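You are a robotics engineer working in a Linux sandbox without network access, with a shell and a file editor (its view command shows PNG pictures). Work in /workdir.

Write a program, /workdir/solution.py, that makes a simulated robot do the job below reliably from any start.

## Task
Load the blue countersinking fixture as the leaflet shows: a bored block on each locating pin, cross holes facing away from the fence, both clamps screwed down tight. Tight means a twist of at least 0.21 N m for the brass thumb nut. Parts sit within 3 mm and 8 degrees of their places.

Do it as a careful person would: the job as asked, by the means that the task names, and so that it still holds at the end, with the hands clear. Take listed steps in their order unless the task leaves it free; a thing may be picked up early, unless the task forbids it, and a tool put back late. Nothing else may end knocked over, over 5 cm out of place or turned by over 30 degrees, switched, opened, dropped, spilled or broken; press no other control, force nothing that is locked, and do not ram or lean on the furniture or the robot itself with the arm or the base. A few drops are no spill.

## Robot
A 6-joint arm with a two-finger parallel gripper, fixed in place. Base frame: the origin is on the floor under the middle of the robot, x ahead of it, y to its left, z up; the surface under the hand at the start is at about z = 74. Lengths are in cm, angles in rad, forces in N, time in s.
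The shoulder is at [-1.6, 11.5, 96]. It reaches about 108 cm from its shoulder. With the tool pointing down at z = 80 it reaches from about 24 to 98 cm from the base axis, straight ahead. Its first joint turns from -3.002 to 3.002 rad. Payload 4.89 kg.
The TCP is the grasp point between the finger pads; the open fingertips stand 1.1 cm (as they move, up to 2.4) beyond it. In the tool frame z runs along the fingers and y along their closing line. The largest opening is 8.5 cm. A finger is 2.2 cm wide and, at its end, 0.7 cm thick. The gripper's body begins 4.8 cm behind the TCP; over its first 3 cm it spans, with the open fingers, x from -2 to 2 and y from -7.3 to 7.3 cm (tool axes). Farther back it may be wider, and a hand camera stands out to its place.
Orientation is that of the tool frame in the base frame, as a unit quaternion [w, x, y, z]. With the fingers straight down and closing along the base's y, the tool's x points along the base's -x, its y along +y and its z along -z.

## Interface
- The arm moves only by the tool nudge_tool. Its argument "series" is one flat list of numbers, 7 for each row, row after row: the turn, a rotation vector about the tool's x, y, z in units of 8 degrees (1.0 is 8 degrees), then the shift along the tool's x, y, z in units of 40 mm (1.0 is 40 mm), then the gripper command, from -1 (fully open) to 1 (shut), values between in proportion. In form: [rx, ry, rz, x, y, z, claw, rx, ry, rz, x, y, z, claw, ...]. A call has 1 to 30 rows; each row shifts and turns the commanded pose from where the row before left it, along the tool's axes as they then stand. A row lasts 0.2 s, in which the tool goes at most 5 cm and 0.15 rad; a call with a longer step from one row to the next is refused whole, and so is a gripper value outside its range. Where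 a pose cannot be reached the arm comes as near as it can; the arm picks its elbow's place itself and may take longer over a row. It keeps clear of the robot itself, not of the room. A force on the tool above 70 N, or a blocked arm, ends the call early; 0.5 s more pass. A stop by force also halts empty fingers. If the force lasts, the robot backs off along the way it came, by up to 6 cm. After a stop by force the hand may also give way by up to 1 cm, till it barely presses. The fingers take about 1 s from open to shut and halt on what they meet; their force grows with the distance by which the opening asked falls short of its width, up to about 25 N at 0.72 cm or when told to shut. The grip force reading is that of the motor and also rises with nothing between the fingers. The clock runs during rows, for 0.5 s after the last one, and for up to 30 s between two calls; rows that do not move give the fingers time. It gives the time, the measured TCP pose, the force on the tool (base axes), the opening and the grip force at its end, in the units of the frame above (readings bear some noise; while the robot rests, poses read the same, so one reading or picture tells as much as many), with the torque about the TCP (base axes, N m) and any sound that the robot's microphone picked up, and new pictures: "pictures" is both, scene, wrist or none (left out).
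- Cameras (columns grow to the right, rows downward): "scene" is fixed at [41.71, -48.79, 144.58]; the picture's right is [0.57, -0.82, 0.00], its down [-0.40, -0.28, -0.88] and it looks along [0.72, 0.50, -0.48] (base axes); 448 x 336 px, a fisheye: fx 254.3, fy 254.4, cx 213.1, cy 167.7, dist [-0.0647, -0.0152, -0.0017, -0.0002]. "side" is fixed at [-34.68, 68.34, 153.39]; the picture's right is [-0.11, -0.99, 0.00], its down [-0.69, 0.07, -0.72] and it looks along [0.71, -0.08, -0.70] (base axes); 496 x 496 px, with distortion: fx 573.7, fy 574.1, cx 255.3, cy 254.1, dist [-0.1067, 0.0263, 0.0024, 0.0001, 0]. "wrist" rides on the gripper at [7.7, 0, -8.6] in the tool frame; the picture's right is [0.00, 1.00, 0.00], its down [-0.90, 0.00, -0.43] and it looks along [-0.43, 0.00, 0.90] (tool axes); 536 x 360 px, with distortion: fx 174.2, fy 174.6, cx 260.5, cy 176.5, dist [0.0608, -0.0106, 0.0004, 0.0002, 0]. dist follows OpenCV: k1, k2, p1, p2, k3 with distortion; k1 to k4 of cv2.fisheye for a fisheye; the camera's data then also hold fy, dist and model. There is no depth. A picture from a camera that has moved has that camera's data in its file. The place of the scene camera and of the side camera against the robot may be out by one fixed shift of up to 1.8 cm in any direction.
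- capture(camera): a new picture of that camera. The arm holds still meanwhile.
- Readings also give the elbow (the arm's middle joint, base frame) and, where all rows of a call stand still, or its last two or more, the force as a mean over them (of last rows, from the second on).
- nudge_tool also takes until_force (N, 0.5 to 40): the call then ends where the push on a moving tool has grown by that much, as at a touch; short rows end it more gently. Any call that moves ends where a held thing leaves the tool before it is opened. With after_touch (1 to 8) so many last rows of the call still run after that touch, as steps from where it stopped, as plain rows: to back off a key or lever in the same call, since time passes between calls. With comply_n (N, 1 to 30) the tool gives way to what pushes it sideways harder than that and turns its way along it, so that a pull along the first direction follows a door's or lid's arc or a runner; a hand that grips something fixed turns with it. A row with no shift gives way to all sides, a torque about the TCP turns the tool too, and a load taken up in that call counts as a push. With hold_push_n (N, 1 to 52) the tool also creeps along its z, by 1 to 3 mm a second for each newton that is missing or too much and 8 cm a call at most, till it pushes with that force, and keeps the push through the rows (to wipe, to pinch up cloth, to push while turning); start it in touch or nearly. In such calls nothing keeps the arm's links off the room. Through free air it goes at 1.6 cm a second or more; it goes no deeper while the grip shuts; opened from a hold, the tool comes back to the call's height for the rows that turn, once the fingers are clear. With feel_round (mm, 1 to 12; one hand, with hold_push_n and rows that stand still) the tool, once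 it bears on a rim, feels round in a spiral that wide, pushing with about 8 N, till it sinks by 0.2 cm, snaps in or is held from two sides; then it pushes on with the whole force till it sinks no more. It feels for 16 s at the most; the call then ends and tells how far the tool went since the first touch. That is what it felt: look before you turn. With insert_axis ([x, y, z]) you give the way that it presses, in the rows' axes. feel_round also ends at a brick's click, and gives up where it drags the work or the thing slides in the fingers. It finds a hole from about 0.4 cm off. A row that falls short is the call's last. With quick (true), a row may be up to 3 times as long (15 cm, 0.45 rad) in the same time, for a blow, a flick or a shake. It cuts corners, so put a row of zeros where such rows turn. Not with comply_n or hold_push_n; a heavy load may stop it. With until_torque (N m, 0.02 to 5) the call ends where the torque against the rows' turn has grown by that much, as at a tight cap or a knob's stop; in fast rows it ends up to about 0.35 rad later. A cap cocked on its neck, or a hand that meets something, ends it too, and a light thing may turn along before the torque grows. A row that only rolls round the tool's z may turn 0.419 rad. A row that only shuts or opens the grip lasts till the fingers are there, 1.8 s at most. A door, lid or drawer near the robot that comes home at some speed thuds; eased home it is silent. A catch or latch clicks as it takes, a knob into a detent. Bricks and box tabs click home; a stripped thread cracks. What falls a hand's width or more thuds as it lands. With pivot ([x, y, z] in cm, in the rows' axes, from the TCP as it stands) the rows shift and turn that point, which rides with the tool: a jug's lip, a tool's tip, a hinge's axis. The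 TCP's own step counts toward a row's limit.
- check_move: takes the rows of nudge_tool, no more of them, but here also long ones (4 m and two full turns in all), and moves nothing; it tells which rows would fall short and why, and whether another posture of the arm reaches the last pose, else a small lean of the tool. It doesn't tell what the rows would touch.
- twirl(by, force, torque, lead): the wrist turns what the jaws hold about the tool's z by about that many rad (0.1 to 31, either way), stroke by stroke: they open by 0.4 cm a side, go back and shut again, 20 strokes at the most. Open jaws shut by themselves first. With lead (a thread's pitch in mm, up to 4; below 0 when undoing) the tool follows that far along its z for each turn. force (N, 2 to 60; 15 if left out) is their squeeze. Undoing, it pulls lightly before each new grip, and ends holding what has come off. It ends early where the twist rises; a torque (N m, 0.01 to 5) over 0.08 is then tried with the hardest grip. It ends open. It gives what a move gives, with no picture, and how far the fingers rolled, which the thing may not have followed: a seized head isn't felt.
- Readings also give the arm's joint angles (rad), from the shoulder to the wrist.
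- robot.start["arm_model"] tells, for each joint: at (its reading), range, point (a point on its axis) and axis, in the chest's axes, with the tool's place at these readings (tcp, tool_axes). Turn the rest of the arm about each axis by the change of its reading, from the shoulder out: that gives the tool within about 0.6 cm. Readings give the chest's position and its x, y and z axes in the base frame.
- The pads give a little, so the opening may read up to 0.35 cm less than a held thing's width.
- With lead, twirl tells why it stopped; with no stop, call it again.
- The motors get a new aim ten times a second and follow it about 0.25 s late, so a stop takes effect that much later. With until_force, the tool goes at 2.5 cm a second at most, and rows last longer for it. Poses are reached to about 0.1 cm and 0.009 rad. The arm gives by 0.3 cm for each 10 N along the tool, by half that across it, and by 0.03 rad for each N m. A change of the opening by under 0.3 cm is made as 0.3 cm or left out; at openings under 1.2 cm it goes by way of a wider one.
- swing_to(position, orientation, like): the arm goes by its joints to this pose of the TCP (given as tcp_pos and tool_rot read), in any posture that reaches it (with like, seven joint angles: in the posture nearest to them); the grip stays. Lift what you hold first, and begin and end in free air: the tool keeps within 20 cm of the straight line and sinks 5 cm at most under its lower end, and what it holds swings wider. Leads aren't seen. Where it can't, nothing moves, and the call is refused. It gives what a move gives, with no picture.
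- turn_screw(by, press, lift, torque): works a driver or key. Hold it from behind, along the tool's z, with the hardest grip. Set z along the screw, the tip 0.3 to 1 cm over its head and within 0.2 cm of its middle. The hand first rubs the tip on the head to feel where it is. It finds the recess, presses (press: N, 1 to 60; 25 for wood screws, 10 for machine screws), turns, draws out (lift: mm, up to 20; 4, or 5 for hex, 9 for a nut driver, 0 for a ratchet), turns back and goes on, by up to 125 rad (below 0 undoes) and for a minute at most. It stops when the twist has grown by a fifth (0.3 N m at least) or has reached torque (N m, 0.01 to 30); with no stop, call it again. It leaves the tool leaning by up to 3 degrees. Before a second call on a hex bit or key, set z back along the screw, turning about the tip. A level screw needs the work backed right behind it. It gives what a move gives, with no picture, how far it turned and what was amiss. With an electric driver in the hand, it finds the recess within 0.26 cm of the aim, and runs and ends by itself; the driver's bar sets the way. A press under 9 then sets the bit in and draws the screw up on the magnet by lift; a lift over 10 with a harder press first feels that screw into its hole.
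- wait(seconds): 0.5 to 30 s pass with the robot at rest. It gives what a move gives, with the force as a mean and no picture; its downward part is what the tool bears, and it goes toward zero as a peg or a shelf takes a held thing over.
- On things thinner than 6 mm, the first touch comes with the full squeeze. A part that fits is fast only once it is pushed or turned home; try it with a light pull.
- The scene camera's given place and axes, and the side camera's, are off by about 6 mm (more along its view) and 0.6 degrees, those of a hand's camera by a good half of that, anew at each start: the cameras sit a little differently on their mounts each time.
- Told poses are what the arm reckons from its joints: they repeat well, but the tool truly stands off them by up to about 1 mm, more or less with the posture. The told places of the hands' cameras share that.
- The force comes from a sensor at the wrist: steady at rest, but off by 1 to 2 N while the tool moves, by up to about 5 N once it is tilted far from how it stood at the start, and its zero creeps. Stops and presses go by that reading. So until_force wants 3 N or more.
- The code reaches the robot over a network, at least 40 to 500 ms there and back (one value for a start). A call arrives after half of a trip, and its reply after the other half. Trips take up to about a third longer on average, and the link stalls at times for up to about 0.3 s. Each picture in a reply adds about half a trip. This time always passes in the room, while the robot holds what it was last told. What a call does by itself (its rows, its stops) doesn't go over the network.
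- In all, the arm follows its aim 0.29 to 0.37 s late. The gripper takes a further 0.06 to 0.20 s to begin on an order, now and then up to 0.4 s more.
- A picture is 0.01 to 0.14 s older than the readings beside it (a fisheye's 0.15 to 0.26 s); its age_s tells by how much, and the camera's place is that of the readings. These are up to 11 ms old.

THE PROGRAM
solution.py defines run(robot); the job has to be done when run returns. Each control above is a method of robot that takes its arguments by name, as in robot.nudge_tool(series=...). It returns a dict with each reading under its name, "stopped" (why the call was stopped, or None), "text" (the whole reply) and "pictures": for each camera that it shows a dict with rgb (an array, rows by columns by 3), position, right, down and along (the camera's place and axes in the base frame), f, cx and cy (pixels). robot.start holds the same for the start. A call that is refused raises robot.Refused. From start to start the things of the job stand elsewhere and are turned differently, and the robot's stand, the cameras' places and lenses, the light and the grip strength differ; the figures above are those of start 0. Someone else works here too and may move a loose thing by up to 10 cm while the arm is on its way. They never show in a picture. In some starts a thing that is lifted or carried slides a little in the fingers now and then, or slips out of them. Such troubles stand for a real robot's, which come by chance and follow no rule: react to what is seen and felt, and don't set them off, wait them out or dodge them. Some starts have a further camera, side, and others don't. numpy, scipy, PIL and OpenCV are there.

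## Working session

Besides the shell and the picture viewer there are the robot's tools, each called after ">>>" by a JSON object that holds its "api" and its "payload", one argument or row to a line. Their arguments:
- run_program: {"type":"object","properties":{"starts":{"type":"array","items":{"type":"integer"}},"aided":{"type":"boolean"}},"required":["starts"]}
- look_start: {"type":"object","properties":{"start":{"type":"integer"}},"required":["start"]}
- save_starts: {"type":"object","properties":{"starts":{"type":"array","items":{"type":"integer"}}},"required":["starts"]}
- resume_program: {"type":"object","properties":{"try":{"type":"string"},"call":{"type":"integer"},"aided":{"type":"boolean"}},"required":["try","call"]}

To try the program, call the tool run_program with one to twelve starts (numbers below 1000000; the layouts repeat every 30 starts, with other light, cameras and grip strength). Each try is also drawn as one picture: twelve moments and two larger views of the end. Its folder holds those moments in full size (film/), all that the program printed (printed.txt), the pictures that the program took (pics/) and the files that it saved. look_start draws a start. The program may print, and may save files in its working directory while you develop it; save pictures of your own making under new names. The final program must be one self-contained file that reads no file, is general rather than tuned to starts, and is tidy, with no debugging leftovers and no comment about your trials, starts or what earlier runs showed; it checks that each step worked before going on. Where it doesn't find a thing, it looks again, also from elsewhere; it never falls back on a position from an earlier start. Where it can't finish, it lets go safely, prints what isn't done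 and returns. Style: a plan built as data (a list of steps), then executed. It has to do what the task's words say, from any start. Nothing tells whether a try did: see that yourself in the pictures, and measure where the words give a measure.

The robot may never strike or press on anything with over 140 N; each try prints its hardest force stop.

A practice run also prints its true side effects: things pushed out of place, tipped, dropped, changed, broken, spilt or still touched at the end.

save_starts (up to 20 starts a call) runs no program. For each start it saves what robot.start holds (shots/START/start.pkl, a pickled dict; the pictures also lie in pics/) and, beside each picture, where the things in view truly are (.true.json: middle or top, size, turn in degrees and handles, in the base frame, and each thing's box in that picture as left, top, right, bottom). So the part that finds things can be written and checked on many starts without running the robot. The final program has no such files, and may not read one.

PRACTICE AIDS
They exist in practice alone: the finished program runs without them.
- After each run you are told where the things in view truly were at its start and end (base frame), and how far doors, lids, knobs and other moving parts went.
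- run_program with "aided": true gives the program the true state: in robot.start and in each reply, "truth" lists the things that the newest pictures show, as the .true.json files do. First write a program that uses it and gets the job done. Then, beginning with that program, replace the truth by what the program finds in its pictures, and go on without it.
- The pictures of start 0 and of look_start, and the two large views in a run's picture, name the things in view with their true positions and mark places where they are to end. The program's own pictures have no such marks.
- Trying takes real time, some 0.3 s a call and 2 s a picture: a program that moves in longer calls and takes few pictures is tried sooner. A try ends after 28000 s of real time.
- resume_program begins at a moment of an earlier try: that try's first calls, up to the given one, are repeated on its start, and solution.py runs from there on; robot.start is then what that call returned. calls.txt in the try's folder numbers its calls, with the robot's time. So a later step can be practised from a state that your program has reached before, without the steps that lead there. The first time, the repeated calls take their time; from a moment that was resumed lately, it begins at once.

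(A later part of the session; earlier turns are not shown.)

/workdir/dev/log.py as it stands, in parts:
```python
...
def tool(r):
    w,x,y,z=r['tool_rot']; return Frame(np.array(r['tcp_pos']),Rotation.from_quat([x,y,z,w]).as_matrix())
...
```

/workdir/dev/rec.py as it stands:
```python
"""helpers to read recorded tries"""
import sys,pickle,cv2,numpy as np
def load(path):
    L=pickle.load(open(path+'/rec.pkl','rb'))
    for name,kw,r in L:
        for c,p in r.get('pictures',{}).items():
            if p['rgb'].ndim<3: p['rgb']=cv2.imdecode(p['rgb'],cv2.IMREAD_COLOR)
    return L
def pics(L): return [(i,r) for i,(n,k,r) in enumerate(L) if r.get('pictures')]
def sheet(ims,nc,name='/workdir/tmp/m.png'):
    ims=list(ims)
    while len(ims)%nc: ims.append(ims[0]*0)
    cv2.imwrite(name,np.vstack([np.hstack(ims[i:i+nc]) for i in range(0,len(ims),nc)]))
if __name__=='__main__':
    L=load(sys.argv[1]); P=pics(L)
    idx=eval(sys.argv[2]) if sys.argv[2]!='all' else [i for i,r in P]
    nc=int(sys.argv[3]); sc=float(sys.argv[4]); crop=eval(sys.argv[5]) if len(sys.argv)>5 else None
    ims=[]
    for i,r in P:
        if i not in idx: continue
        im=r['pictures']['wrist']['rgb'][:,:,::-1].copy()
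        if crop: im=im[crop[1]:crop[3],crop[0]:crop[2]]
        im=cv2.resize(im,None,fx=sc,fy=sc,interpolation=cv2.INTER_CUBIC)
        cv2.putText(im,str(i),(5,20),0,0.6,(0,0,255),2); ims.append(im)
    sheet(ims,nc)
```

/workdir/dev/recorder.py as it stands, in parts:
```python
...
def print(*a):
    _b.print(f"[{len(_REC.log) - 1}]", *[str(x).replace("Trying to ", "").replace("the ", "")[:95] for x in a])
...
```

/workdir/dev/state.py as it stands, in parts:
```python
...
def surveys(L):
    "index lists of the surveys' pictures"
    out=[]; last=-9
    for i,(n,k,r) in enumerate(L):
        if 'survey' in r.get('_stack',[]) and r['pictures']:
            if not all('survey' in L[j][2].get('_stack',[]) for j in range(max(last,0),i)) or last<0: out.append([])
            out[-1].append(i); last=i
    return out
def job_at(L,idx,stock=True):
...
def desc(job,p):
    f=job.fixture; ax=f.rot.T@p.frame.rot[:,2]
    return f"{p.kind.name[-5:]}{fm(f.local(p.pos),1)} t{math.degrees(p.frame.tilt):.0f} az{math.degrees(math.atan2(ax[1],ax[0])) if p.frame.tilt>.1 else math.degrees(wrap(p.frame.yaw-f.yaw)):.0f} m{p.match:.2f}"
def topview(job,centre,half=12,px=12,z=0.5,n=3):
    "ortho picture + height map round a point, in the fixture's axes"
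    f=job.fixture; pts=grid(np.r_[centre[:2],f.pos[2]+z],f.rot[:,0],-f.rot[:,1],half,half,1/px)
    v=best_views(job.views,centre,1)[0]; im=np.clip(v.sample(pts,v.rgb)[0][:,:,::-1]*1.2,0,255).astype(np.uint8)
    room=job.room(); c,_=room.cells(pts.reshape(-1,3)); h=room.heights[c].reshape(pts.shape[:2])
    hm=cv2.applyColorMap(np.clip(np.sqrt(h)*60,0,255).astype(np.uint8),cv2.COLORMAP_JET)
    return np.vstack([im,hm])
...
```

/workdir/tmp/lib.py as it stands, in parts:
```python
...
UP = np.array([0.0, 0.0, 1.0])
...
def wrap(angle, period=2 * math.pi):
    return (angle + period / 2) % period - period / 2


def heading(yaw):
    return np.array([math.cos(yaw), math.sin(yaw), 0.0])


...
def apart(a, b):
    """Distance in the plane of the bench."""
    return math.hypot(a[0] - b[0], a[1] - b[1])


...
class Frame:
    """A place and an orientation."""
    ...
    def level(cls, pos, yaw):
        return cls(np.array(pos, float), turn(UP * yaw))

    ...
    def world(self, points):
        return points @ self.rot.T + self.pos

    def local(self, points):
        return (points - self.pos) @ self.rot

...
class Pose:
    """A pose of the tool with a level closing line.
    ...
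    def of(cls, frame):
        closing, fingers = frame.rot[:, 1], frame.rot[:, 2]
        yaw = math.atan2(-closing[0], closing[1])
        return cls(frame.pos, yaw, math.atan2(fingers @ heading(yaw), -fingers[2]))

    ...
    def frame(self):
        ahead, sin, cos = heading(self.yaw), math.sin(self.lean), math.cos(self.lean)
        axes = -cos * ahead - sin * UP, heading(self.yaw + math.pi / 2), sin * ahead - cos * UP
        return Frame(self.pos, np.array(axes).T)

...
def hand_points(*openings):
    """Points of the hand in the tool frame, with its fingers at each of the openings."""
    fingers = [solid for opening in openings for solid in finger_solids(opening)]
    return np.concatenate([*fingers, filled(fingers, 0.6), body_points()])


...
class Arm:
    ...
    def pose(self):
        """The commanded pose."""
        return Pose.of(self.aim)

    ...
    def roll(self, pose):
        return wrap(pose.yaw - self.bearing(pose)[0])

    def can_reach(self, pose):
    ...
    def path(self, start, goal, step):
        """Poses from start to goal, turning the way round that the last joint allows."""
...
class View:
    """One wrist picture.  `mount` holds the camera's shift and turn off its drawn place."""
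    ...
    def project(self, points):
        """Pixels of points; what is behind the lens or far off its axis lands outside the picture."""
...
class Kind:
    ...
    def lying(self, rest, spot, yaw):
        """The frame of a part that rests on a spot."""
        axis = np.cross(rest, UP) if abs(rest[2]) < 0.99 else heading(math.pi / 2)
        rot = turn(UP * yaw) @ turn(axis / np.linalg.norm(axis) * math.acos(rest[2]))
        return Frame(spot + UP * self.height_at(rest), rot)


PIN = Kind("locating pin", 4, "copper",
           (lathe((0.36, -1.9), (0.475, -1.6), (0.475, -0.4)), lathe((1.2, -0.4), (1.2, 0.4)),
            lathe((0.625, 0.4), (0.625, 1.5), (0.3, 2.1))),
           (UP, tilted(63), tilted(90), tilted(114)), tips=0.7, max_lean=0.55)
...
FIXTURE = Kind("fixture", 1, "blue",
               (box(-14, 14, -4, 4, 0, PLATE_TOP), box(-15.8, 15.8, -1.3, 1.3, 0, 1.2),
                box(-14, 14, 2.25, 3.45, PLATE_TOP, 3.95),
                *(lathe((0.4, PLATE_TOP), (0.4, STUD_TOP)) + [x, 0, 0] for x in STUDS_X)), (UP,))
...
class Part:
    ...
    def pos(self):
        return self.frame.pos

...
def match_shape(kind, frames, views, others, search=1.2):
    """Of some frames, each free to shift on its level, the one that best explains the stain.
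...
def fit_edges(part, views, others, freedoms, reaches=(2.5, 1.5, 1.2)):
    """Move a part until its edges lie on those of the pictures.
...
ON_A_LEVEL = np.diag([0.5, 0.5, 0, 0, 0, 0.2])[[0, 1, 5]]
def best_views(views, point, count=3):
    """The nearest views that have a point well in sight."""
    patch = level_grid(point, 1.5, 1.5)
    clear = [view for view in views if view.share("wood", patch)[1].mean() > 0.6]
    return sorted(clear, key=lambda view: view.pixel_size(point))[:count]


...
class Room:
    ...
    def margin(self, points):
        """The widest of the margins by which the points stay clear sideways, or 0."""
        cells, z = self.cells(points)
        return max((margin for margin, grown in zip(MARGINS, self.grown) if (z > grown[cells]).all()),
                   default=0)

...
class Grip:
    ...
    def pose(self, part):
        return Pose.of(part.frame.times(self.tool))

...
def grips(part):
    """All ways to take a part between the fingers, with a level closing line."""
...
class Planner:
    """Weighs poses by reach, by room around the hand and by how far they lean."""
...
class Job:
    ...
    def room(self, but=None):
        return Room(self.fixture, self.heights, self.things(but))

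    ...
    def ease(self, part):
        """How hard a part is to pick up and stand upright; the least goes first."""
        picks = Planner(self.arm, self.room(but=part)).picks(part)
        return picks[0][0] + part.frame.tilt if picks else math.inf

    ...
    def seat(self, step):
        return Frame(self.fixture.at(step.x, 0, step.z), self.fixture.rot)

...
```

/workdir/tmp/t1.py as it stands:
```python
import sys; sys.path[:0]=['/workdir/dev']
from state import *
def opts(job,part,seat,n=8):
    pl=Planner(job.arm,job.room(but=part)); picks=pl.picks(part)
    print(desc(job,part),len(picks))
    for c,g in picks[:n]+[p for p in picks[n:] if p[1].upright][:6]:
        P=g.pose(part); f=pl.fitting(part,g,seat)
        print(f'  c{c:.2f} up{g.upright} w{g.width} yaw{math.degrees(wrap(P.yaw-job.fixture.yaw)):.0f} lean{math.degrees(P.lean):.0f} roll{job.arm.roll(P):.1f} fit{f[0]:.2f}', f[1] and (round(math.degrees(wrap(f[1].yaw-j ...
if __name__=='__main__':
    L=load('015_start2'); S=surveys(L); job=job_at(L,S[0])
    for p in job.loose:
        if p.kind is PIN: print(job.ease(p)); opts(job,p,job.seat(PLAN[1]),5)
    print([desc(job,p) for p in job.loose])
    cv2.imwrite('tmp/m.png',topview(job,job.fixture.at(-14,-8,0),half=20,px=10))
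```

```bash
cd /workdir && sed -i "s#load('015_start2')#load('runs/015_start2')#" tmp/t1.py; python3 tmp/t1.py
```

```text
0.15688095513546765
g pin(12.7 6.6 1.9) t0 az44 m0.77 197
  c0.16 upTrue w1.2 yaw104 lean0 roll0.1 fit3.11 (-180, 0)
  c0.17 upTrue w1.2 yaw89 lean0 roll-0.2 fit3.11 (-180, 0)
  c0.20 upTrue w1.2 yaw74 lean0 roll-0.5 fit3.11 (-180, 0)
  c0.24 upTrue w1.2 yaw89 lean6 roll-0.2 fit3.33 (-180, 6)
  c0.38 upTrue w1.2 yaw104 lean6 roll0.1 fit3.33 (-180, 6)
  c0.39 upTrue w1.2 yaw89 lean-6 roll-0.2 fit3.39 (15, -6)
  c0.42 upTrue w1.2 yaw74 lean6 roll-0.5 fit3.33 (-180, 6)
  c0.42 upTrue w1.2 yaw-106 lean0 roll2.7 fit3.11 (180, 0)
  c0.46 upTrue w1.2 yaw89 lean13 roll-0.2 fit3.56 (-180, 13)
  c0.53 upTrue w1.2 yaw119 lean0 roll0.3 fit3.11 (-180, 0)
  c0.57 upTrue w1.2 yaw59 lean0 roll-0.7 fit3.11 (-180, 0)
0.003703462666826374
g pin(24.4 -8.0 1.9) t0 az46 m0.69 242
  c0.00 upTrue w1.2 yaw91 lean0 roll-0.0 fit3.11 (-180, 0)
  c0.02 upTrue w1.2 yaw106 lean0 roll0.2 fit3.11 (-180, 0)
  c0.03 upTrue w1.2 yaw76 lean0 roll-0.3 fit3.11 (-180, 0)
  c0.05 upTrue w1.2 yaw121 lean0 roll0.5 fit3.11 (-180, 0)
  c0.06 upTrue w1.2 yaw61 lean0 roll-0.6 fit3.11 (-180, 0)
  c0.07 upTrue w1.2 yaw136 lean0 roll0.7 fit3.11 (-180, 0)
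  c0.08 upTrue w1.2 yaw46 lean0 roll-0.8 fit3.11 (-180, 0)
  c0.10 upTrue w1.2 yaw151 lean0 roll1.0 fit3.11 (-180, 0)
  c0.11 upTrue w1.2 yaw31 lean0 roll-1.1 fit3.11 (180, 0)
  c0.13 upTrue w1.2 yaw166 lean0 roll1.3 fit3.11 (-180, 0)
  c0.13 upTrue w1.2 yaw16 lean0 roll-1.3 fit3.11 (180, 0)
0.6726275779769021
g pin(-7.6 11.4 1.9) t0 az45 m0.66 27
  c0.67 upTrue w1.2 yaw105 lean19 roll-0.1 fit3.77 (60, 19)
  c0.68 upTrue w1.2 yaw120 lean19 roll0.2 fit3.77 (60, 19)
  c0.70 upTrue w1.2 yaw135 lean19 roll0.4 fit3.77 (60, 19)
  c0.90 upTrue w1.2 yaw120 lean25 roll0.2 fit2.22 (45, 25)
  c0.93 upTrue w1.2 yaw135 lean25 roll0.5 fit2.22 (45, 25)
  c0.93 upTrue w1.2 yaw-45 lean-19 roll-2.7 fit2.04 (-135, -19)
  c0.95 upTrue w1.2 yaw150 lean25 roll0.7 fit2.22 (45, 25)
  c0.98 upTrue w1.2 yaw165 lean25 roll1.0 fit2.22 (45, 25)
  c1.09 upTrue w1.2 yaw-15 lean-25 roll-2.1 fit2.26 (-135, -25)
  c1.10 upTrue w1.2 yaw75 lean25 roll-0.7 fit2.22 (45, 25)
  c1.12 upTrue w1.2 yaw120 lean32 roll0.2 fit2.44 (45, 32)
0.0009265443890546621
g pin(-14.5 -10.9 1.9) t0 az47 m0.62 207
  c0.00 upTrue w1.2 yaw122 lean0 roll-0.0 fit3.11 (-180, 0)
  c0.03 upTrue w1.2 yaw137 lean0 roll0.3 fit3.11 (-180, 0)
  c0.03 upTrue w1.2 yaw107 lean0 roll-0.3 fit3.11 (-180, 0)
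  c0.05 upTrue w1.2 yaw152 lean0 roll0.5 fit3.11 (-180, 0)
  c0.05 upTrue w1.2 yaw92 lean0 roll-0.5 fit3.11 (-180, 0)
  c0.08 upTrue w1.2 yaw167 lean0 roll0.8 fit3.11 (-180, 0)
  c0.08 upTrue w1.2 yaw77 lean0 roll-0.8 fit3.11 (-180, 0)
  c0.10 upTrue w1.2 yaw-178 lean0 roll1.0 fit3.11 (-180, 0)
  c0.11 upTrue w1.2 yaw62 lean0 roll-1.1 fit3.11 (-180, 0)
  c0.13 upTrue w1.2 yaw-163 lean0 roll1.3 fit3.11 (-180, 0)
  c0.13 upTrue w1.2 yaw47 lean0 roll-1.3 fit3.11 (-180, 0)
['stand(-0.0 -12.5 1.0) t0 az-180 m0.73', 'block(-15.8 7.1 1.8) t0 az108 m0.75', 'block(-25.3 -12.3 1.8) t0 az39 m0.65', 'block(-2.1 -22.8 1.8) t0 az124 m0.51', 'block(12.2 -20.2 1.8) t0 az93 m0.44', 'clamp(-18.1 -19.5 1.4) t0 az59 m0.70', 'clamp(10.9 -6.4 1.4) t0 az156 m0.60', 'b nut(20.1 3.7 1.1) t0 az45 m0.70', 'b nut(4.5 -23.1 1.1) t0 az49 m0.59', 'g pin(12.7 6.6 1.9) t0 az44 m0.77', 'g pin(24.4 -8.0 1.9) t0 az46 m0.69', 'g pin(-7.6 11.4 1.9) t0 az45 m0.66', 'g pin(-14.5 -10.9 1.9) t0 az47 m0.62', 'asher(24.4 -16.4 0.2) t0 az47 m0.83', 'asher(17.2 -4.7 0.2) t0 az46 m0.72']
```

```bash
cd /workdir && cat > tmp/t2.py <<'E'
from t1 import *
L=load('runs/'+sys.argv[1]); S=surveys(L); print([s[0] for s in S])
for n in eval(sys.argv[2]):
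    job=job_at(L,S[n]); print(job.step)
    for p in job.loose:
        if p.kind is PIN: print(job.ease(p)); opts(job,p,job.seat(job.step),5); q=p
    print([desc(job,p) for p in job.loose])
cv2.imwrite('tmp/m.png',topview(job,q.pos,half=20,px=10))
E
cat runs/015_start19/printed.txt; python3 tmp/t2.py 015_start19 "[0,3,6]"
```

```text
[158] fit locating pin at +10.6 cm: locating pin cannot be turned right way
[279] fit locating pin at +10.6 cm: locating pin cannot be turned right way
[400] fit locating pin at +10.6 cm: locating pin cannot be turned right way
[529] fit locating pin at +10.6 cm: locating pin cannot be turned right way
[658] fit locating pin at +10.6 cm: locating pin cannot be turned right way
[787] fit locating pin at +10.6 cm: locating pin cannot be turned right way
[916] fit locating pin at +10.6 cm: locating pin cannot be turned right way
[1045] fit locating pin at +10.6 cm: locating pin cannot be turned right way
[1045] Stopped: could not fit locating pin at +10.6 cm. Not done: fit locating pin at +10.6 cm; fit bo
cpu 520
[14, 55, 69, 83, 97, 111, 125, 139, 153, 162, 176, 190, 204, 218, 232, 246, 260, 274, 283, 297, 311, 325, 339, 353, 367, 381, 395, 404, 426, 440, 454, 468, 482, 496, 510, 524, 533, 555, 569, 583, 597, 611, 625, 639, 653, 662, 684, 698, 712, 726, 740, 754, 768, 782, 791, 813, 827, 841, 855, 869, 883, 897, 911, 920, 942, 956, 970, 984, 998, 1012, 1026, 1040]
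locate the fixture
0.013030530706079492
g pin(17.1 -4.5 1.9) t0 az43 m0.73 240
  c0.01 upTrue w1.2 yaw88 lean0 roll0.1 fitinf None
  c0.01 upTrue w1.2 yaw73 lean0 roll-0.1 fitinf None
  c0.04 upTrue w1.2 yaw103 lean0 roll0.4 fitinf None
  c0.04 upTrue w1.2 yaw58 lean0 roll-0.4 fitinf None
  c0.07 upTrue w1.2 yaw118 lean0 roll0.7 fitinf None
  c0.07 upTrue w1.2 yaw43 lean0 roll-0.7 fitinf None
  c0.09 upTrue w1.2 yaw133 lean0 roll0.9 fitinf None
  c0.09 upTrue w1.2 yaw28 lean0 roll-0.9 fitinf None
  c0.12 upTrue w1.2 yaw148 lean0 roll1.2 fitinf None
  c0.12 upTrue w1.2 yaw13 lean0 roll-1.2 fitinf None
  c0.14 upTrue w1.2 yaw163 lean0 roll1.4 fitinf None
0.009790486520028674
g pin(-11.0 -19.9 1.9) t0 az43 m0.69 242
  c0.01 upTrue w1.2 yaw118 lean0 roll0.1 fitinf None
  c0.02 upTrue w1.2 yaw103 lean0 roll-0.2 fitinf None
  c0.04 upTrue w1.2 yaw133 lean0 roll0.4 fitinf None
  c0.04 upTrue w1.2 yaw88 lean0 roll-0.4 fitinf None
  c0.06 upTrue w1.2 yaw148 lean0 roll0.6 fitinf None
  c0.07 upTrue w1.2 yaw73 lean0 roll-0.7 fitinf None
  c0.09 upTrue w1.2 yaw163 lean0 roll0.9 fitinf None
  c0.09 upTrue w1.2 yaw58 lean0 roll-0.9 fitinf None
  c0.11 upTrue w1.2 yaw178 lean0 roll1.1 fitinf None
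  c0.12 upTrue w1.2 yaw43 lean0 roll-1.2 fitinf None
  c0.14 upTrue w1.2 yaw-167 lean0 roll1.4 fitinf None
0.001473287717911287
g pin(7.5 9.1 1.9) t0 az44 m0.60 207
  c0.00 upTrue w1.2 yaw89 lean0 roll-0.0 fitinf None
  c0.02 upTrue w1.2 yaw104 lean0 roll0.2 fitinf None
  c0.03 upTrue w1.2 yaw74 lean0 roll-0.3 fitinf None
  c0.05 upTrue w1.2 yaw119 lean0 roll0.5 fitinf None
  c0.05 upTrue w1.2 yaw59 lean0 roll-0.5 fitinf None
  c0.08 upTrue w1.2 yaw134 lean0 roll0.8 fitinf None
  c0.08 upTrue w1.2 yaw44 lean0 roll-0.8 fitinf None
  c0.10 upTrue w1.2 yaw149 lean0 roll1.0 fitinf None
  c0.11 upTrue w1.2 yaw29 lean0 roll-1.1 fitinf None
  c0.13 upTrue w1.2 yaw164 lean0 roll1.3 fitinf None
  c0.13 upTrue w1.2 yaw14 lean0 roll-1.3 fitinf None
5.665422570810527
g pin(-15.7 -3.7 1.3) t114 az79 m0.56 8
  c3.68 upFalse w1.0 yaw79 lean-19 roll-0.5 fitinf None
  c3.89 upFalse w1.0 yaw-101 lean19 roll2.6 fitinf None
  c3.90 upFalse w1.0 yaw79 lean-26 roll-0.5 fitinf None
  c4.11 upFalse w1.0 yaw-101 lean26 roll2.7 fitinf None
  c5.43 upFalse w1.0 yaw79 lean31 roll-0.7 fitinf None
['stand(-10.9 -11.5 1.0) t0 az167 m0.69', 'block(-24.3 3.8 1.8) t0 az121 m0.72', 'block(14.0 -14.8 1.8) t0 az97 m0.70', 'block(-13.3 8.0 1.8) t0 az62 m0.61', 'block(-28.4 -12.2 1.8) t0 az91 m0.56', 'clamp(20.8 7.9 1.4) t0 az-161 m0.70', 'clamp(25.8 19.9 1.4) t0 az47 m0.58', 'b nut(22.8 -15.5 1.1) t0 az45 m0.78', 'b nut(28.1 -3.5 1.1) t0 az46 m0.73', 'g pin(17.1 -4.5 1.9) t0 az43 m0.73', 'g pin(-11.0 -19.9 1.9) t0 az43 m0.69', 'g pin(7.5 9.1 1.9) t0 az44 m0.60', 'g pin(-15.7 -3.7 1.3) t114 az79 m0.56', 'asher(26.7 -10.4 0.2) t0 az46 m0.89', 'asher(2.8 -18.7 0.2) t0 az43 m0.79']
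fit the locating pin at +10.6 cm
1.1043026056565999
g pin(5.2 -10.9 1.3) t63 az91 m0.53 75
  c0.00 upFalse w2.4 yaw91 lean0 roll-0.0 fitinf None
  c0.22 upFalse w2.4 yaw91 lean-6 roll-0.0 fitinf None
  c0.22 upFalse w2.4 yaw91 lean6 roll-0.0 fitinf None
  c0.34 upFalse w2.4 yaw91 lean0 roll-0.0 fitinf None
  c0.34 upFalse w2.4 yaw91 lean0 roll-0.0 fitinf None
['stand(-10.9 -11.5 1.0) t0 az167 m0.69', 'block(-24.2 3.8 1.8) t0 az122 m0.71', 'block(14.0 -14.8 1.8) t0 az97 m0.70', 'block(-13.3 8.0 1.8) t0 az62 m0.62', 'block(-28.4 -12.2 1.8) t0 az92 m0.61', 'clamp(20.8 7.9 1.4) t0 az-161 m0.75', 'clamp(25.8 19.9 1.4) t0 az48 m0.58', 'b nut(22.8 -15.5 1.1) t0 az47 m0.76', 'b nut(28.1 -3.5 1.1) t0 az47 m0.75', 'g pin(5.2 -10.9 1.3) t63 az91 m0.53', 'asher(26.7 -10.4 0.2) t0 az47 m0.86', 'asher(2.8 -18.7 0.2) t0 az43 m0.79']
fit the locating pin at +10.6 cm
2.0157367250518887
g pin(5.1 -10.9 1.3) t114 az-91 m0.51 81
  c0.03 upFalse w2.4 yaw89 lean1 roll-0.1 fitinf None
  c0.21 upFalse w2.4 yaw89 lean-6 roll-0.1 fitinf None
  c0.25 upFalse w2.4 yaw89 lean7 roll-0.1 fitinf None
  c0.39 upFalse w2.4 yaw89 lean1 roll-0.1 fitinf None
  c0.39 upFalse w2.4 yaw89 lean1 roll-0.1 fitinf None
['stand(-10.9 -11.5 1.0) t0 az167 m0.67', 'block(14.0 -14.8 1.8) t0 az96 m0.71', 'block(-24.3 3.8 1.8) t0 az121 m0.70', 'block(-13.3 8.0 1.8) t0 az62 m0.63', 'block(-28.4 -12.2 1.8) t0 az92 m0.61', 'clamp(20.8 7.9 1.4) t0 az-161 m0.77', 'clamp(25.8 19.9 1.4) t0 az47 m0.60', 'b nut(22.7 -15.5 1.1) t0 az46 m0.77', 'b nut(28.1 -3.6 1.1) t0 az46 m0.72', 'g pin(5.1 -10.9 1.3) t114 az-91 m0.51', 'asher(26.7 -10.4 0.2) t0 az46 m0.87', 'asher(2.8 -18.7 0.2) t0 az44 m0.71']
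```

```bash
cd /workdir && cat > tmp/t3.py <<'E'
from t1 import *
L=load('runs/015_start19'); S=surveys(L)
job=job_at(L,S[3]); p=[p for p in job.loose if p.kind is PIN][0]
pl=Planner(job.arm,job.room(but=p))
for g in grips(p):
    if g.upright:
        P=g.pose(p); print(fm(job.fixture.local(P.pos)),round(math.degrees(wrap(P.yaw-job.fixture.yaw))),round(math.degrees(P.lean)),g.width,job.arm.can_reach(P),pl.room.margin(P.frame.world(hand_points(g.width,g.width+.8))),job.arm.roll(P))
print(desc(job,p))
kind=PIN
for lean in (0,.11,.22,.33,.44,.55,.66,.77,.88,-.55):
    rot=Pose(np.zeros(3),0,lean).frame.rot
    tip=UP * (kind.tips + 1.1 * abs(math.sin(lean))) + heading(0) * np.clip(2 * lean, -0.6, 0.6)
    x, y, z = Frame(tip, rot).local(kind.cloud).T
    pinched, passed = y[(np.abs(x) < 0.9) & (z < -0.15)], y[(np.abs(x) < 1.3) & (z < 0.05)]
    print(lean,np.ptp(pinched),np.ptp(passed))
E
python3 tmp/t3.py
```

```text
(5.15 -8.00 2.82) 91 -50 1.2 True 0 -0.02753958934839229
(5.15 -8.01 2.92) 91 -44 1.2 True 0 -0.02821932663557547
(5.15 -8.11 3.15) 91 -38 1.2 True 0 -0.029055348424910754
(5.16 -8.23 3.35) 91 -31 1.2 True 0 -0.03003006260958241
(5.16 -8.23 3.35) -89 31 1.2 False 0 3.1115625909802107
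(5.15 -8.11 3.15) -89 38 1.2 False 0 3.1125373051648824
g pin(5.2 -10.9 1.3) t63 az91 m0.53
0 1.25 1.25
0.11 1.25 1.25
0.22 1.25 1.25
0.33 1.25 1.25
0.44 1.25 1.25
0.55 1.25 1.25
0.66 1.25 1.25
0.77 1.25 1.25
0.88 1.25 1.25
-0.55 1.25 1.25
```

```bash
cd /workdir && cat > tmp/widths.py <<'E'
import sys; sys.path[:0]=['/workdir/dev']
from state import *
import glob,collections
W=collections.defaultdict(list)
for d in sorted(glob.glob('runs/015_start*'))+sorted(glob.glob('runs/013_start*')):
    L=pickle.load(open(d+'/rec.pkl','rb'))
    for i,(n,k,r) in enumerate(L):
        st=r.get('_stack',[])
        if st and st[-1]=='pick' and r['pictures']:
            T=tool(r); near=[t for t in r.get('truth') or [] if apart(t['centre'],T.pos)<4 and 'tilt' in t]
            near=sorted(near,key=lambda t:np.linalg.norm(t['centre']-T.pos))[:1]
            W[r['_step'].split(' at')[0]].append((round(r['width'],2),near[0]['tilt'] if near else None,d[5:],i))
for k,v in W.items():
    print(k,len(v)); c=collections.Counter((round(w/0.05)*0.05,(t or 0)//20*20) for w,t,*_ in v); print(sorted((round(a,2),b,n) for (a,b),n in c.items()))
E
python3 tmp/widths.py; cat runs/015_start26/printed.txt; python3 dev/log.py 015_start26 55 130 | grep -v survey | cut -c1-200
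```

```text
fit the locating pin 221
[(0.0, 0, 2), (0.0, 80, 1), (0.95, 100, 2), (1.2, 0, 8), (1.25, 0, 79), (1.25, 60, 7), (2.35, 60, 103), (2.35, 80, 2), (2.35, 100, 7), (2.4, 60, 7), (2.4, 80, 2), (2.4, 100, 1)]
fit the bored block 88
[(0.0, 0, 1), (4.2, 0, 79), (4.2, 80, 1), (4.25, 0, 7)]
fit the clamp 37
[(3.0, 0, 7), (4.4, 0, 30)]
fit the washer 38
[(0.0, 0, 1), (2.4, 0, 8), (2.45, 0, 11), (2.5, 0, 18)]
start the thumb nut 37
[(2.9, 0, 7), (2.95, 0, 18), (3.0, 0, 12)]
[50] fit locating pin at +10.6 cm: arm was stopped: stopped in row 5: held thing left tool; commande
[133] fit locating pin at +10.6 cm: arm was stopped: stopped in row 5: held thing left tool; commande
[254] fit locating pin at +10.6 cm: locating pin cannot be turned right way
[373] fit locating pin at +10.6 cm: arm was stopped: stopped in row 5: held thing left tool; commande
[502] fit locating pin at +10.6 cm: locating pin cannot be turned right way
[607] fit locating pin at +10.6 cm: arm was stopped: stopped in row 5: held thing left tool; commande
[736] fit locating pin at +10.6 cm: locating pin cannot be turned right way
[865] fit locating pin at +10.6 cm: locating pin cannot be turned right way
[865] Stopped: could not fit locating pin at +10.6 cm. Not done: fit locating pin at +10.6 cm; fit bo
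cpu 483
-- fit the locating pin at +10.6 cm
60 186s fit.fetch.pick (-6.37 -6.97 8.12) y90 l-14 w4.01 F(-0 0 1) Tz0.04 P  ng pin(-6.3 -7.3 1.1) y180 t90
61 189s fit.fetch.pick (-6.38 -7.01 3.19) y93 l-14 w4.01 F(-1 0 1) Tz0.04  ng pin(-6.3 -7.3 1.1) y180 t90
62 190s fit.fetch.pick (-6.37 -7.00 3.21) y92 l-14 w2.40 F(-1 0 1) Tz0.03 P  ng pin(-6.3 -7.4 1.1) y180 t90
63 193s fit.fetch.set_down (-15.48 -11.27 8.34) y90 l13 w2.40 F(0 0 -1) Tz-0.01  ng pin(-15.4 -10.6 6.3) y-160 t63
64 195s fit.fetch.set_down (-15.52 -11.31 4.78) y90 l12 w2.40 F(0 0 -0) Tz0.00  ng pin(-15.5 -10.7 2.7) y-160 t63
65 199s fit.fetch.set_down (-15.50 -11.27 3.23) y90 l12 w2.40 F(0 0 1) Tz0.00 row 18: FORCE ng pin(-15.5 -10.7 1.2) y-160 t63
66 201s fit.fetch.set_down.let_go (-15.50 -11.27 3.23) y90 l12 w4.01 F(0 0 0) Tz-0.01  ng pin(-15.6 -10.7 1.2) y-162 t63
67 202s fit.fetch.set_down.rise (-15.49 -11.25 8.22) y90 l13 w4.01 F(0 0 -1) Tz-0.03  ng pin(-15.6 -10.7 1.2) y-162 t63
74 232s fit.fetch.pick (-15.69 -10.84 8.28) y91 l0 w4.01 F(0 0 0) Tz0.01 P  ng pin(-15.6 -10.7 1.2) y-162 t63
75 235s fit.fetch.pick (-15.76 -10.75 3.31) y91 l0 w4.01 F(0 -0 0) Tz0.01  ng pin(-15.6 -10.7 1.2) y-162 t63
76 236s fit.fetch.pick (-15.76 -10.75 3.30) y92 l0 w2.35 F(0 0 0) Tz0.01 P  ng pin(-15.8 -10.7 1.2) y-162 t63
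77 238s fit.fetch.set_down (-15.56 -10.67 8.31) y90 l0 w2.35 F(-0 0 -1) Tz-0.01  ng pin(-15.5 -10.6 6.2) y-164 t63
78 241s fit.fetch.set_down (-15.57 -10.72 4.76) y90 l0 w2.35 F(-0 1 -0) Tz0.00  ng pin(-15.5 -10.6 2.6) y-164 t64
79 245s fit.fetch.set_down (-15.60 -10.69 3.28) y90 l0 w2.35 F(-0 0 0) Tz0.01 row 18: FORCE ng pin(-15.5 -10.6 1.2) y-164 t63
80 246s fit.fetch.set_down.let_go (-15.60 -10.69 3.28) y90 l0 w3.96 F(-0 0 0) Tz0.02  ng pin(-15.4 -10.6 1.2) y-163 t63
81 247s fit.fetch.set_down.rise (-15.58 -10.71 8.30) y90 l0 w3.96 F(0 0 0) Tz-0.02  ng pin(-15.4 -10.6 1.2) y-163 t63
88 277s fit.fetch.pick (-15.51 -10.72 8.29) y89 l-0 w4.03 F(-0 0 0) Tz0.00 P  ng pin(-15.4 -10.6 1.2) y-163 t63
89 280s fit.fetch.pick (-15.53 -10.69 3.30) y90 l-0 w4.03 F(0 0 0) Tz0.01  ng pin(-15.4 -10.6 1.2) y-163 t63
90 282s fit.fetch.pick (-15.53 -10.69 3.29) y90 l-0 w2.35 F(-0 0 0) Tz0.01 P  ng pin(-15.5 -10.7 1.2) y-163 t63
91 284s fit.fetch.set_down (-15.52 -10.67 8.28) y90 l-0 w2.35 F(0 0 -1) Tz-0.01  ng pin(-15.5 -10.6 6.1) y-163 t63
92 286s fit.fetch.set_down (-15.53 -10.69 4.80) y90 l-0 w2.35 F(-0 0 -1) Tz0.01  ng pin(-15.5 -10.6 2.7) y-163 t63
93 290s fit.fetch.set_down (-15.55 -10.67 3.28) y90 l-0 w2.35 F(0 1 0) Tz0.01 row 19: FORCE ng pin(-15.5 -10.6 1.2) y-163 t63
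94 291s fit.fetch.set_down.let_go (-15.55 -10.67 3.28) y90 l-0 w3.96 F(0 0 0) Tz0.01  ng pin(-15.5 -10.6 1.2) y-163 t63
95 293s fit.fetch.set_down.rise (-15.57 -10.67 8.30) y90 l0 w3.96 F(-0 0 -1) Tz0.00  ng pin(-15.5 -10.6 1.2) y-163 t63
102 322s fit.fetch.pick (-15.54 -10.67 8.28) y88 l0 w4.03 F(0 1 0) Tz0.01 P  ng pin(-15.5 -10.6 1.2) y-163 t63
103 325s fit.fetch.pick (-15.55 -10.69 3.32) y89 l0 w4.03 F(-0 0 0) Tz0.00  ng pin(-15.5 -10.6 1.2) y-163 t63
104 326s fit.fetch.pick (-15.56 -10.70 3.33) y89 l0 w2.35 F(-0 0 0) Tz0.01 P  ng pin(-15.5 -10.6 1.2) y-163 t63
105 328s fit.fetch.set_down (-15.55 -10.69 8.41) y90 l0 w2.35 F(-0 0 -1) Tz-0.01  ng pin(-15.5 -10.6 6.2) y-163 t63
106 330s fit.fetch.set_down (-15.50 -10.69 4.81) y90 l0 w2.35 F(-1 0 -1) Tz0.01  ng pin(-15.4 -10.6 2.6) y-163 t63
107 335s fit.fetch.set_down (-15.50 -10.72 3.33) y90 l0 w2.35 F(0 0 -0) Tz0.01 row 18: FORCE ng pin(-15.5 -10.7 1.2) y-163 t63
108 336s fit.fetch.set_down.let_go (-15.50 -10.72 3.33) y90 l0 w3.96 F(0 0 0) Tz0.01  ng pin(-15.5 -10.7 1.2) y-163 t63
109 337s fit.fetch.set_down.rise (-15.52 -10.68 8.34) y90 l0 w3.96 F(0 0 -0) Tz-0.01  ng pin(-15.5 -10.7 1.2) y-163 t63
116 367s fit.fetch.pick (-15.52 -10.73 8.28) y89 l0 w4.01 F(0 0 0) Tz0.00 P  ng pin(-15.5 -10.7 1.2) y-163 t63
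117 370s fit.fetch.pick (-15.50 -10.76 3.28) y90 l0 w4.01 F(0 0 0) Tz0.01  ng pin(-15.5 -10.7 1.2) y-163 t63
118 371s fit.fetch.pick (-15.50 -10.76 3.28) y90 l0 w2.35 F(0 0 0) Tz0.01 P  ng pin(-15.5 -10.7 1.2) y-163 t63
119 373s fit.fetch.set_down (-15.23 -10.96 8.25) y90 l0 w2.35 F(0 0 -0) Tz0.00  ng pin(-15.2 -10.9 6.1) y-163 t63
120 375s fit.fetch.set_down (-15.26 -10.96 4.85) y90 l0 w2.35 F(-0 -0 -0) Tz0.01  ng pin(-15.2 -10.9 2.7) y-163 t63
121 380s fit.fetch.set_down (-15.31 -10.96 3.27) y90 l0 w2.35 F(-0 0 0) Tz0.01 row 19: FORCE ng pin(-15.2 -10.9 1.2) y-163 t63
122 381s fit.fetch.set_down.let_go (-15.31 -10.96 3.27) y90 l0 w3.96 F(-0 0 0) Tz0.01  ng pin(-15.2 -10.9 1.2) y-163 t63
123 382s fit.fetch.set_down.rise (-15.28 -11.00 8.29) y90 l0 w3.96 F(0 -0 -0) Tz-0.02  ng pin(-15.2 -10.9 1.2) y-163 t63
130 411s fit.fetch.pick (-15.31 -10.91 8.27) y90 l0 w4.01 F(-0 0 1) Tz0.00 P  ng pin(-15.2 -10.9 1.2) y-163 t63
```

```bash
cd /workdir && cat > tmp/t4.py <<'E'
import sys; sys.path[:0]=['/workdir/dev']
from state import *
import glob,collections
cases=[]
for d in sorted(glob.glob('runs/015_start*'))+sorted(glob.glob('runs/013_start*'))+sorted(glob.glob('runs/014_start*')):
    try: L=load(d)
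    except Exception: continue
    S=surveys(L); seen=[]
    for i,(n,k,r) in enumerate(L):
        st=r.get('_stack',[])
        if 'pick' in st and 'look' in st and 'pin' in r['_step']:
            T=tool(r); near=[t for t in r.get('truth') or [] if apart(t['centre'],T.pos)<5 and 'pin' in t['name'] and t.get('tilt',0)>30]
            if not near: continue
            t=near[0]; key=(round(t['centre'][0]),round(t['centre'][1]),t['tilt']//10)
            if seen.count(key)>=2: continue
            seen.append(key)
            s=[s for s in S if s[-1]<i][-1]
            cases.append((d,i,t,r,[L[j][2] for j in s]))
pickle.dump(cases,open('tmp/lying.pkl','wb')); print(len(cases))
E
python3 tmp/t4.py; cat > tmp/t5.py <<'E'
import sys; sys.path[:0]=['/workdir/dev']
from state import *
cases=pickle.load(open('tmp/lying.pkl','rb'))
def fits(kind,spot,views,others):
    out=[]
    for rest in kind.rests[1:]:
        frames=[kind.lying(rest,spot,yaw) for yaw in np.arange(0,2*math.pi,math.pi/18)]
        part=match_shape(kind,frames,views,others)
        if part:
            p,e=fit_edges(part,views,others,ON_A_LEVEL); out.append((round(math.degrees(p.frame.tilt)),p.match,e))
    return out
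ims=[]
for d,i,t,r,rs in cases:
    f=Frame.level(*r['_fix']); v=View(r,r['_mount']); spot=np.r_[t['centre'][:2],f.pos[2]]
    sv=best_views([View(x,r['_mount']) for x in rs],spot,3)
    o=[Part(FIXTURE,f)]
    s=f"{d[5:]} {i} t{t['tilt']}"
    for vs in ([v],sv):
        F=fits(PIN,spot,vs,o); b=max(F,key=lambda x:x[1]*x[2])[0] if F else -1
        s+=' | '+' '.join(f'{a}:{m:.2f}*{e:.2f}' for a,m,e in F)+(' ok' if abs(b-t['tilt'])<8 else ' BAD')
    print(s)
    c=v.project(np.array(t['centre'])).astype(int); im=np.pad(v.rgb,((60,60),(60,60),(0,0)))[c[1]+10:c[1]+110,c[0]+10:c[0]+110,::-1].astype(np.uint8); im=cv2.resize(im,None,fx=1.8,fy=1.8,interpolation=cv2.INTER_CUBIC); cv2.putText(im,f"{i} t{t['tilt']}",(3,15),0,.5,(0,0,255),1); ims.append(im)
sheet(ims,8)
E
python3 tmp/t5.py
```

```text
27
015_start11 63 t63 | 63:0.75*0.71 90:0.71*0.48 114:0.71*0.56 ok | 63:0.77*0.64 90:0.70*0.48 114:0.75*0.47 ok
015_start11 77 t63 | 63:0.84*0.78 90:0.80*0.46 114:0.83*0.42 ok | 63:0.82*0.68 90:0.76*0.46 114:0.81*0.59 ok
015_start19 47 t114 | 63:0.90*0.48 90:0.82*0.52 114:0.90*0.75 ok | 63:0.87*0.47 90:0.78*0.46 114:0.88*0.71 ok
015_start19 61 t115 | 63:0.90*0.51 90:0.83*0.40 114:0.92*0.79 ok | 63:0.86*0.56 90:0.73*0.30 114:0.88*0.78 ok
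015_start19 75 t63 | 63:0.88*0.77 90:0.82*0.33 114:0.86*0.45 ok | 63:0.85*0.66 90:0.71*0.29 114:0.82*0.61 ok
015_start19 89 t63 | 63:0.85*0.78 90:0.80*0.39 114:0.84*0.51 ok | 63:0.84*0.62 90:0.70*0.34 114:0.81*0.61 ok
015_start19 145 t115 | 63:0.90*0.52 90:0.81*0.30 114:0.89*0.91 ok | 63:0.83*0.60 90:0.78*0.46 114:0.85*0.68 ok
015_start19 210 t115 | 63:0.90*0.56 90:0.82*0.36 114:0.91*0.80 ok | 63:0.87*0.56 90:0.80*0.41 114:0.89*0.68 ok
015_start26 47 t114 | 63:0.83*0.41 90:0.83*0.47 114:0.90*0.56 ok | 63:0.84*0.49 90:0.84*0.43 114:0.87*0.59 ok
015_start26 60 t90 | 63:0.88*0.41 90:0.89*0.52 114:0.89*0.48 ok | 63:0.77*0.38 90:0.87*0.60 114:0.79*0.42 ok
015_start26 74 t63 | 63:0.90*0.75 90:0.84*0.35 114:0.88*0.61 ok | 63:0.88*0.63 90:0.76*0.42 114:0.85*0.55 ok
015_start26 88 t63 | 63:0.88*0.69 90:0.82*0.45 114:0.86*0.54 ok | 63:0.87*0.66 90:0.76*0.33 114:0.84*0.61 ok
015_start26 391 t115 | 63:0.92*0.54 90:0.82*0.52 114:0.92*0.64 ok | 63:0.90*0.55 90:0.86*0.41 114:0.91*0.80 ok
015_start26 625 t115 | 63:0.91*0.51 90:0.83*0.38 114:0.91*0.74 ok | 63:0.91*0.48 90:0.85*0.41 114:0.90*0.73 ok
015_start3 47 t114 | 63:0.88*0.60 90:0.76*0.34 114:0.89*0.83 ok | 63:0.85*0.46 90:0.81*0.47 114:0.86*0.65 ok
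015_start3 87 t90 | 63:0.77*0.38 90:0.85*0.48 114:0.85*0.46 ok | 63:0.81*0.34 90:0.88*0.63 114:0.81*0.40 ok
015_start3 101 t63 | 63:0.88*0.92 90:0.82*0.45 114:0.87*0.60 ok | 63:0.88*0.85 90:0.78*0.44 114:0.88*0.60 ok
015_start5 61 t63 | 63:0.91*0.70 90:0.86*0.37 114:0.89*0.43 ok | 63:0.88*0.58 90:0.79*0.46 114:0.86*0.49 ok
015_start8 49 t115 | 63:0.89*0.45 90:0.78*0.45 114:0.88*0.68 ok | 63:0.81*0.52 90:0.73*0.29 114:0.82*0.57 ok
015_start8 63 t90 | 63:0.82*0.36 90:0.84*0.51 114:0.82*0.42 ok | 63:0.73*0.33 90:0.82*0.59 114:0.75*0.45 ok
015_start8 77 t63 | 63:0.86*0.75 90:0.81*0.38 114:0.84*0.50 ok | 63:0.80*0.62 90:0.74*0.45 114:0.78*0.50 ok
013_start17 67 t63 | 63:0.88*0.75 90:0.83*0.44 114:0.87*0.52 ok | 63:0.85*0.58 90:0.77*0.48 114:0.84*0.51 ok
013_start17 77 t63 | 63:0.91*0.74 90:0.85*0.40 114:0.88*0.43 ok | 63:0.84*0.53 90:0.79*0.38 114:0.83*0.50 ok
013_start24 21 t90 | 63:0.83*0.50 90:0.91*0.75 114:0.82*0.38 ok | 63:0.77*0.44 90:0.89*0.70 114:0.78*0.38 ok
013_start24 51 t90 | 63:0.87*0.47 90:0.90*0.54 114:0.85*0.59 BAD | 63:0.77*0.44 90:0.89*0.70 114:0.78*0.38 ok
013_start24 65 t63 | 63:0.89*0.75 90:0.86*0.50 114:0.87*0.47 ok | 63:0.86*0.80 90:0.78*0.46 114:0.84*0.52 ok
013_start24 79 t63 | 63:0.84*0.85 90:0.79*0.42 114:0.83*0.65 ok | 63:0.79*0.75 90:0.73*0.53 114:0.77*0.58 ok
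```

```bash
cd /workdir && python3 dev/log.py 015_start11 49 55 | cut -c1-220;  python3 dev/log.py 015_start20 77 83| cut -c1-220; python3 dev/log.py 015_start3 46 50| cut -c1-220; python3 dev/log.py 015_start5 29 32| cut -c1-220; grep -h -i -E "moved|someone|slip|slid" runs/01[35]_start*/*.txt | head -20; ls runs/015_start11
```

```text
-- fit the locating pin at +3.8 cm
49 159s fit.rise (3.45 -0.19 12.47) y30 l26 w1.96 F(1 0 -0) Tz-0.04  ng pin(3.8 -0.0 2.6) y-115 t0
50 162s inspect (3.84 -2.99 13.01) y90 l17 w1.96 F(0 -0 -1) Tz0.04 P  ng pin(3.8 -0.0 2.6) y-115 t0
-- fit the locating pin at +10.6 cm
51 167s fit.fetch.pick (24.61 0.23 10.28) y32 l25 w2.84 F(1 1 -0) Tz-0.01 P  ng pin(24.9 0.4 1.9) y-39 t0
52 170s fit.fetch.pick (24.61 0.22 5.25) y33 l25 w2.84 F(1 1 0) Tz-0.07  
53 172s fit.fetch.pick (24.61 0.21 5.25) y33 l25 w0.00 F(1 1 0) Tz-0.07 P  
54 173s withdraw (24.61 0.21 5.24) y33 l25 w0.79 F(1 1 0) Tz-0.06  
55 175s withdraw (24.59 0.20 10.21) y33 l25 w0.79 F(1 0 -1) Tz-0.02  
-- fit the bored block at +3.8 cm
77 251s fit.fetch.find_cross_hole (-0.21 1.92 10.15) y128 l0 w5.75 F(-0 0 0) Tz0.02 P  
78 257s fit.fetch.find_cross_hole (-26.31 -9.93 13.76) y11 l23 w5.81 F(-0 0 0) Tz0.04 P  
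79 263s fit.fetch.pick (-16.07 -7.98 8.98) y146 l-0 w5.75 F(-0 0 0) Tz0.02 P   block(-16.1 -8.0 1.8) y-35 t0
80 266s fit.fetch.pick (-16.04 -7.92 3.99) y145 l0 w5.75 F(-0 0 1) Tz0.02  
81 268s fit.fetch.pick (-16.04 -7.93 3.99) y145 l0 w0.00 F(-0 0 0) Tz0.02 P  
82 270s withdraw (-16.04 -7.93 3.99) y144 l-0 w0.81 F(-1 0 0) Tz0.01  
83 271s withdraw (-16.03 -7.92 9.03) y144 l0 w0.81 F(-0 0 -0) Tz0.01  
-- fit the locating pin at +3.8 cm
46 153s inspect (3.86 -2.92 12.98) y90 l17 w1.91 F(0 -0 -0) Tz-0.02 P  ng pin(3.9 0.1 2.7) y81 t0
-- fit the locating pin at +10.6 cm
47 157s fit.fetch.pick (-16.58 5.21 8.81) y162 l12 w3.92 F(-1 0 0) Tz-0.06 P  ng pin(-17.5 5.5 1.2) y-98 t114
48 160s fit.fetch.pick (-16.63 5.17 3.79) y160 l12 w3.92 F(-1 -0 -1) Tz-0.05  ng pin(-17.5 5.5 1.2) y-98 t114
49 162s fit.fetch.pick (-16.57 5.31 4.53) y160 l13 w0.00 F(-0 -2 10) Tz-0.04 P  ng pin(-17.9 5.9 1.2) y-106 t98
50 164s withdraw (-16.56 5.29 4.53) y160 l13 w0.79 F(-0 -0 2) Tz-0.01  ng pin(-18.1 5.7 1.2) y-106 t98
-- fit the locating pin at -10.6 cm
29 104s fit.rise (-10.99 -0.21 12.37) y31 l25 w1.93 F(-1 1 0) Tz-0.04  ng pin(-10.6 -0.1 2.7) y-35 t0
30 108s inspect (-10.63 -3.06 13.06) y90 l17 w1.93 F(-0 0 -0) Tz-0.01 P  ng pin(-10.6 -0.1 2.7) y-35 t0
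-- fit the locating pin at -3.8 cm
31 113s fit.fetch.pick (18.97 6.50 10.26) y91 l25 w2.81 F(-1 0 0) Tz-0.05 P  
32 115s withdraw (18.97 6.49 10.26) y91 l25 w3.60 F(-1 1 1) Tz-0.07  
calls.txt
film
film.png
pics
printed.txt
rec.pkl
solution.py
```

```bash
cd /workdir && cat > tmp/seats.py <<'E'
import sys; sys.path[:0]=['/workdir/dev']
from state import *
import glob,collections
W=collections.defaultdict(list)
for d in sorted(sum((glob.glob(f'runs/{n}_start*') for n in sys.argv[1:]),[])):
    L=pickle.load(open(d+'/rec.pkl','rb'))
    for i,(n,k,r) in enumerate(L):
        st=r.get('_stack',[])
        if st[-2:]==['fit','let_go']:
            f=Frame.level(*r['_fix']); p=Pose.of(tool(r)); felt=any('feel_for_hole' in L[j][2]['_stack'] for j in range(i-4,i))
            W[r['_step'][8:]].append((round(math.degrees(p.lean)/6.3),round(math.degrees(wrap(p.yaw-f.yaw))/15)*15%360,felt,round(float(np.hypot(*r['force'][:2])))))
for k,v in W.items():
    c=collections.Counter(x[:2] for x in v); print(k,len(v),'felt',sum(x[2] for x in v),'maxF',max(x[3] for x in v),dict(c))
E
python3 tmp/seats.py 013 015
```

```text
locating pin at -10.6 cm 23 felt 1 maxF 2 {(4, 30): 22, (4, 60): 1}
locating pin at -3.8 cm 23 felt 2 maxF 3 {(4, 150): 21, (4, 135): 2}
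locating pin at +3.8 cm 23 felt 4 maxF 2 {(4, 45): 4, (4, 30): 18, (4, 15): 1}
locating pin at +10.6 cm 18 felt 4 maxF 3 {(4, 150): 7, (5, 135): 2, (4, 135): 4, (3, 225): 2, (4, 225): 2, (5, 150): 1}
bored block at -10.6 cm 18 felt 1 maxF 1 {(0, 180): 9, (0, 0): 7, (2, 0): 1, (-1, 0): 1}
bored block at -3.8 cm 18 felt 1 maxF 2 {(0, 180): 10, (0, 0): 8}
bored block at +3.8 cm 18 felt 1 maxF 1 {(-1, 0): 1, (0, 180): 8, (0, 0): 9}
bored block at +10.6 cm 18 felt 1 maxF 1 {(0, 0): 10, (1, 180): 2, (-1, 0): 1, (-1, 180): 1, (0, 180): 2, (4, 0): 1, (2, 180): 1}
clamp at -7.2 cm 18 felt 1 maxF 1 {(0, 90): 15, (0, 180): 3}
clamp at +7.2 cm 18 felt 0 maxF 1 {(0, 90): 13, (0, 180): 2, (1, 180): 2, (2, 90): 1}
washer at -7.2 cm 18 felt 0 maxF 1 {(0, 150): 9, (0, 105): 7, (0, 45): 1, (0, 120): 1}
washer at +7.2 cm 17 felt 1 maxF 1 {(0, 30): 10, (0, 135): 3, (1, 120): 1, (0, 90): 1, (0, 45): 1, (0, 105): 1}
```

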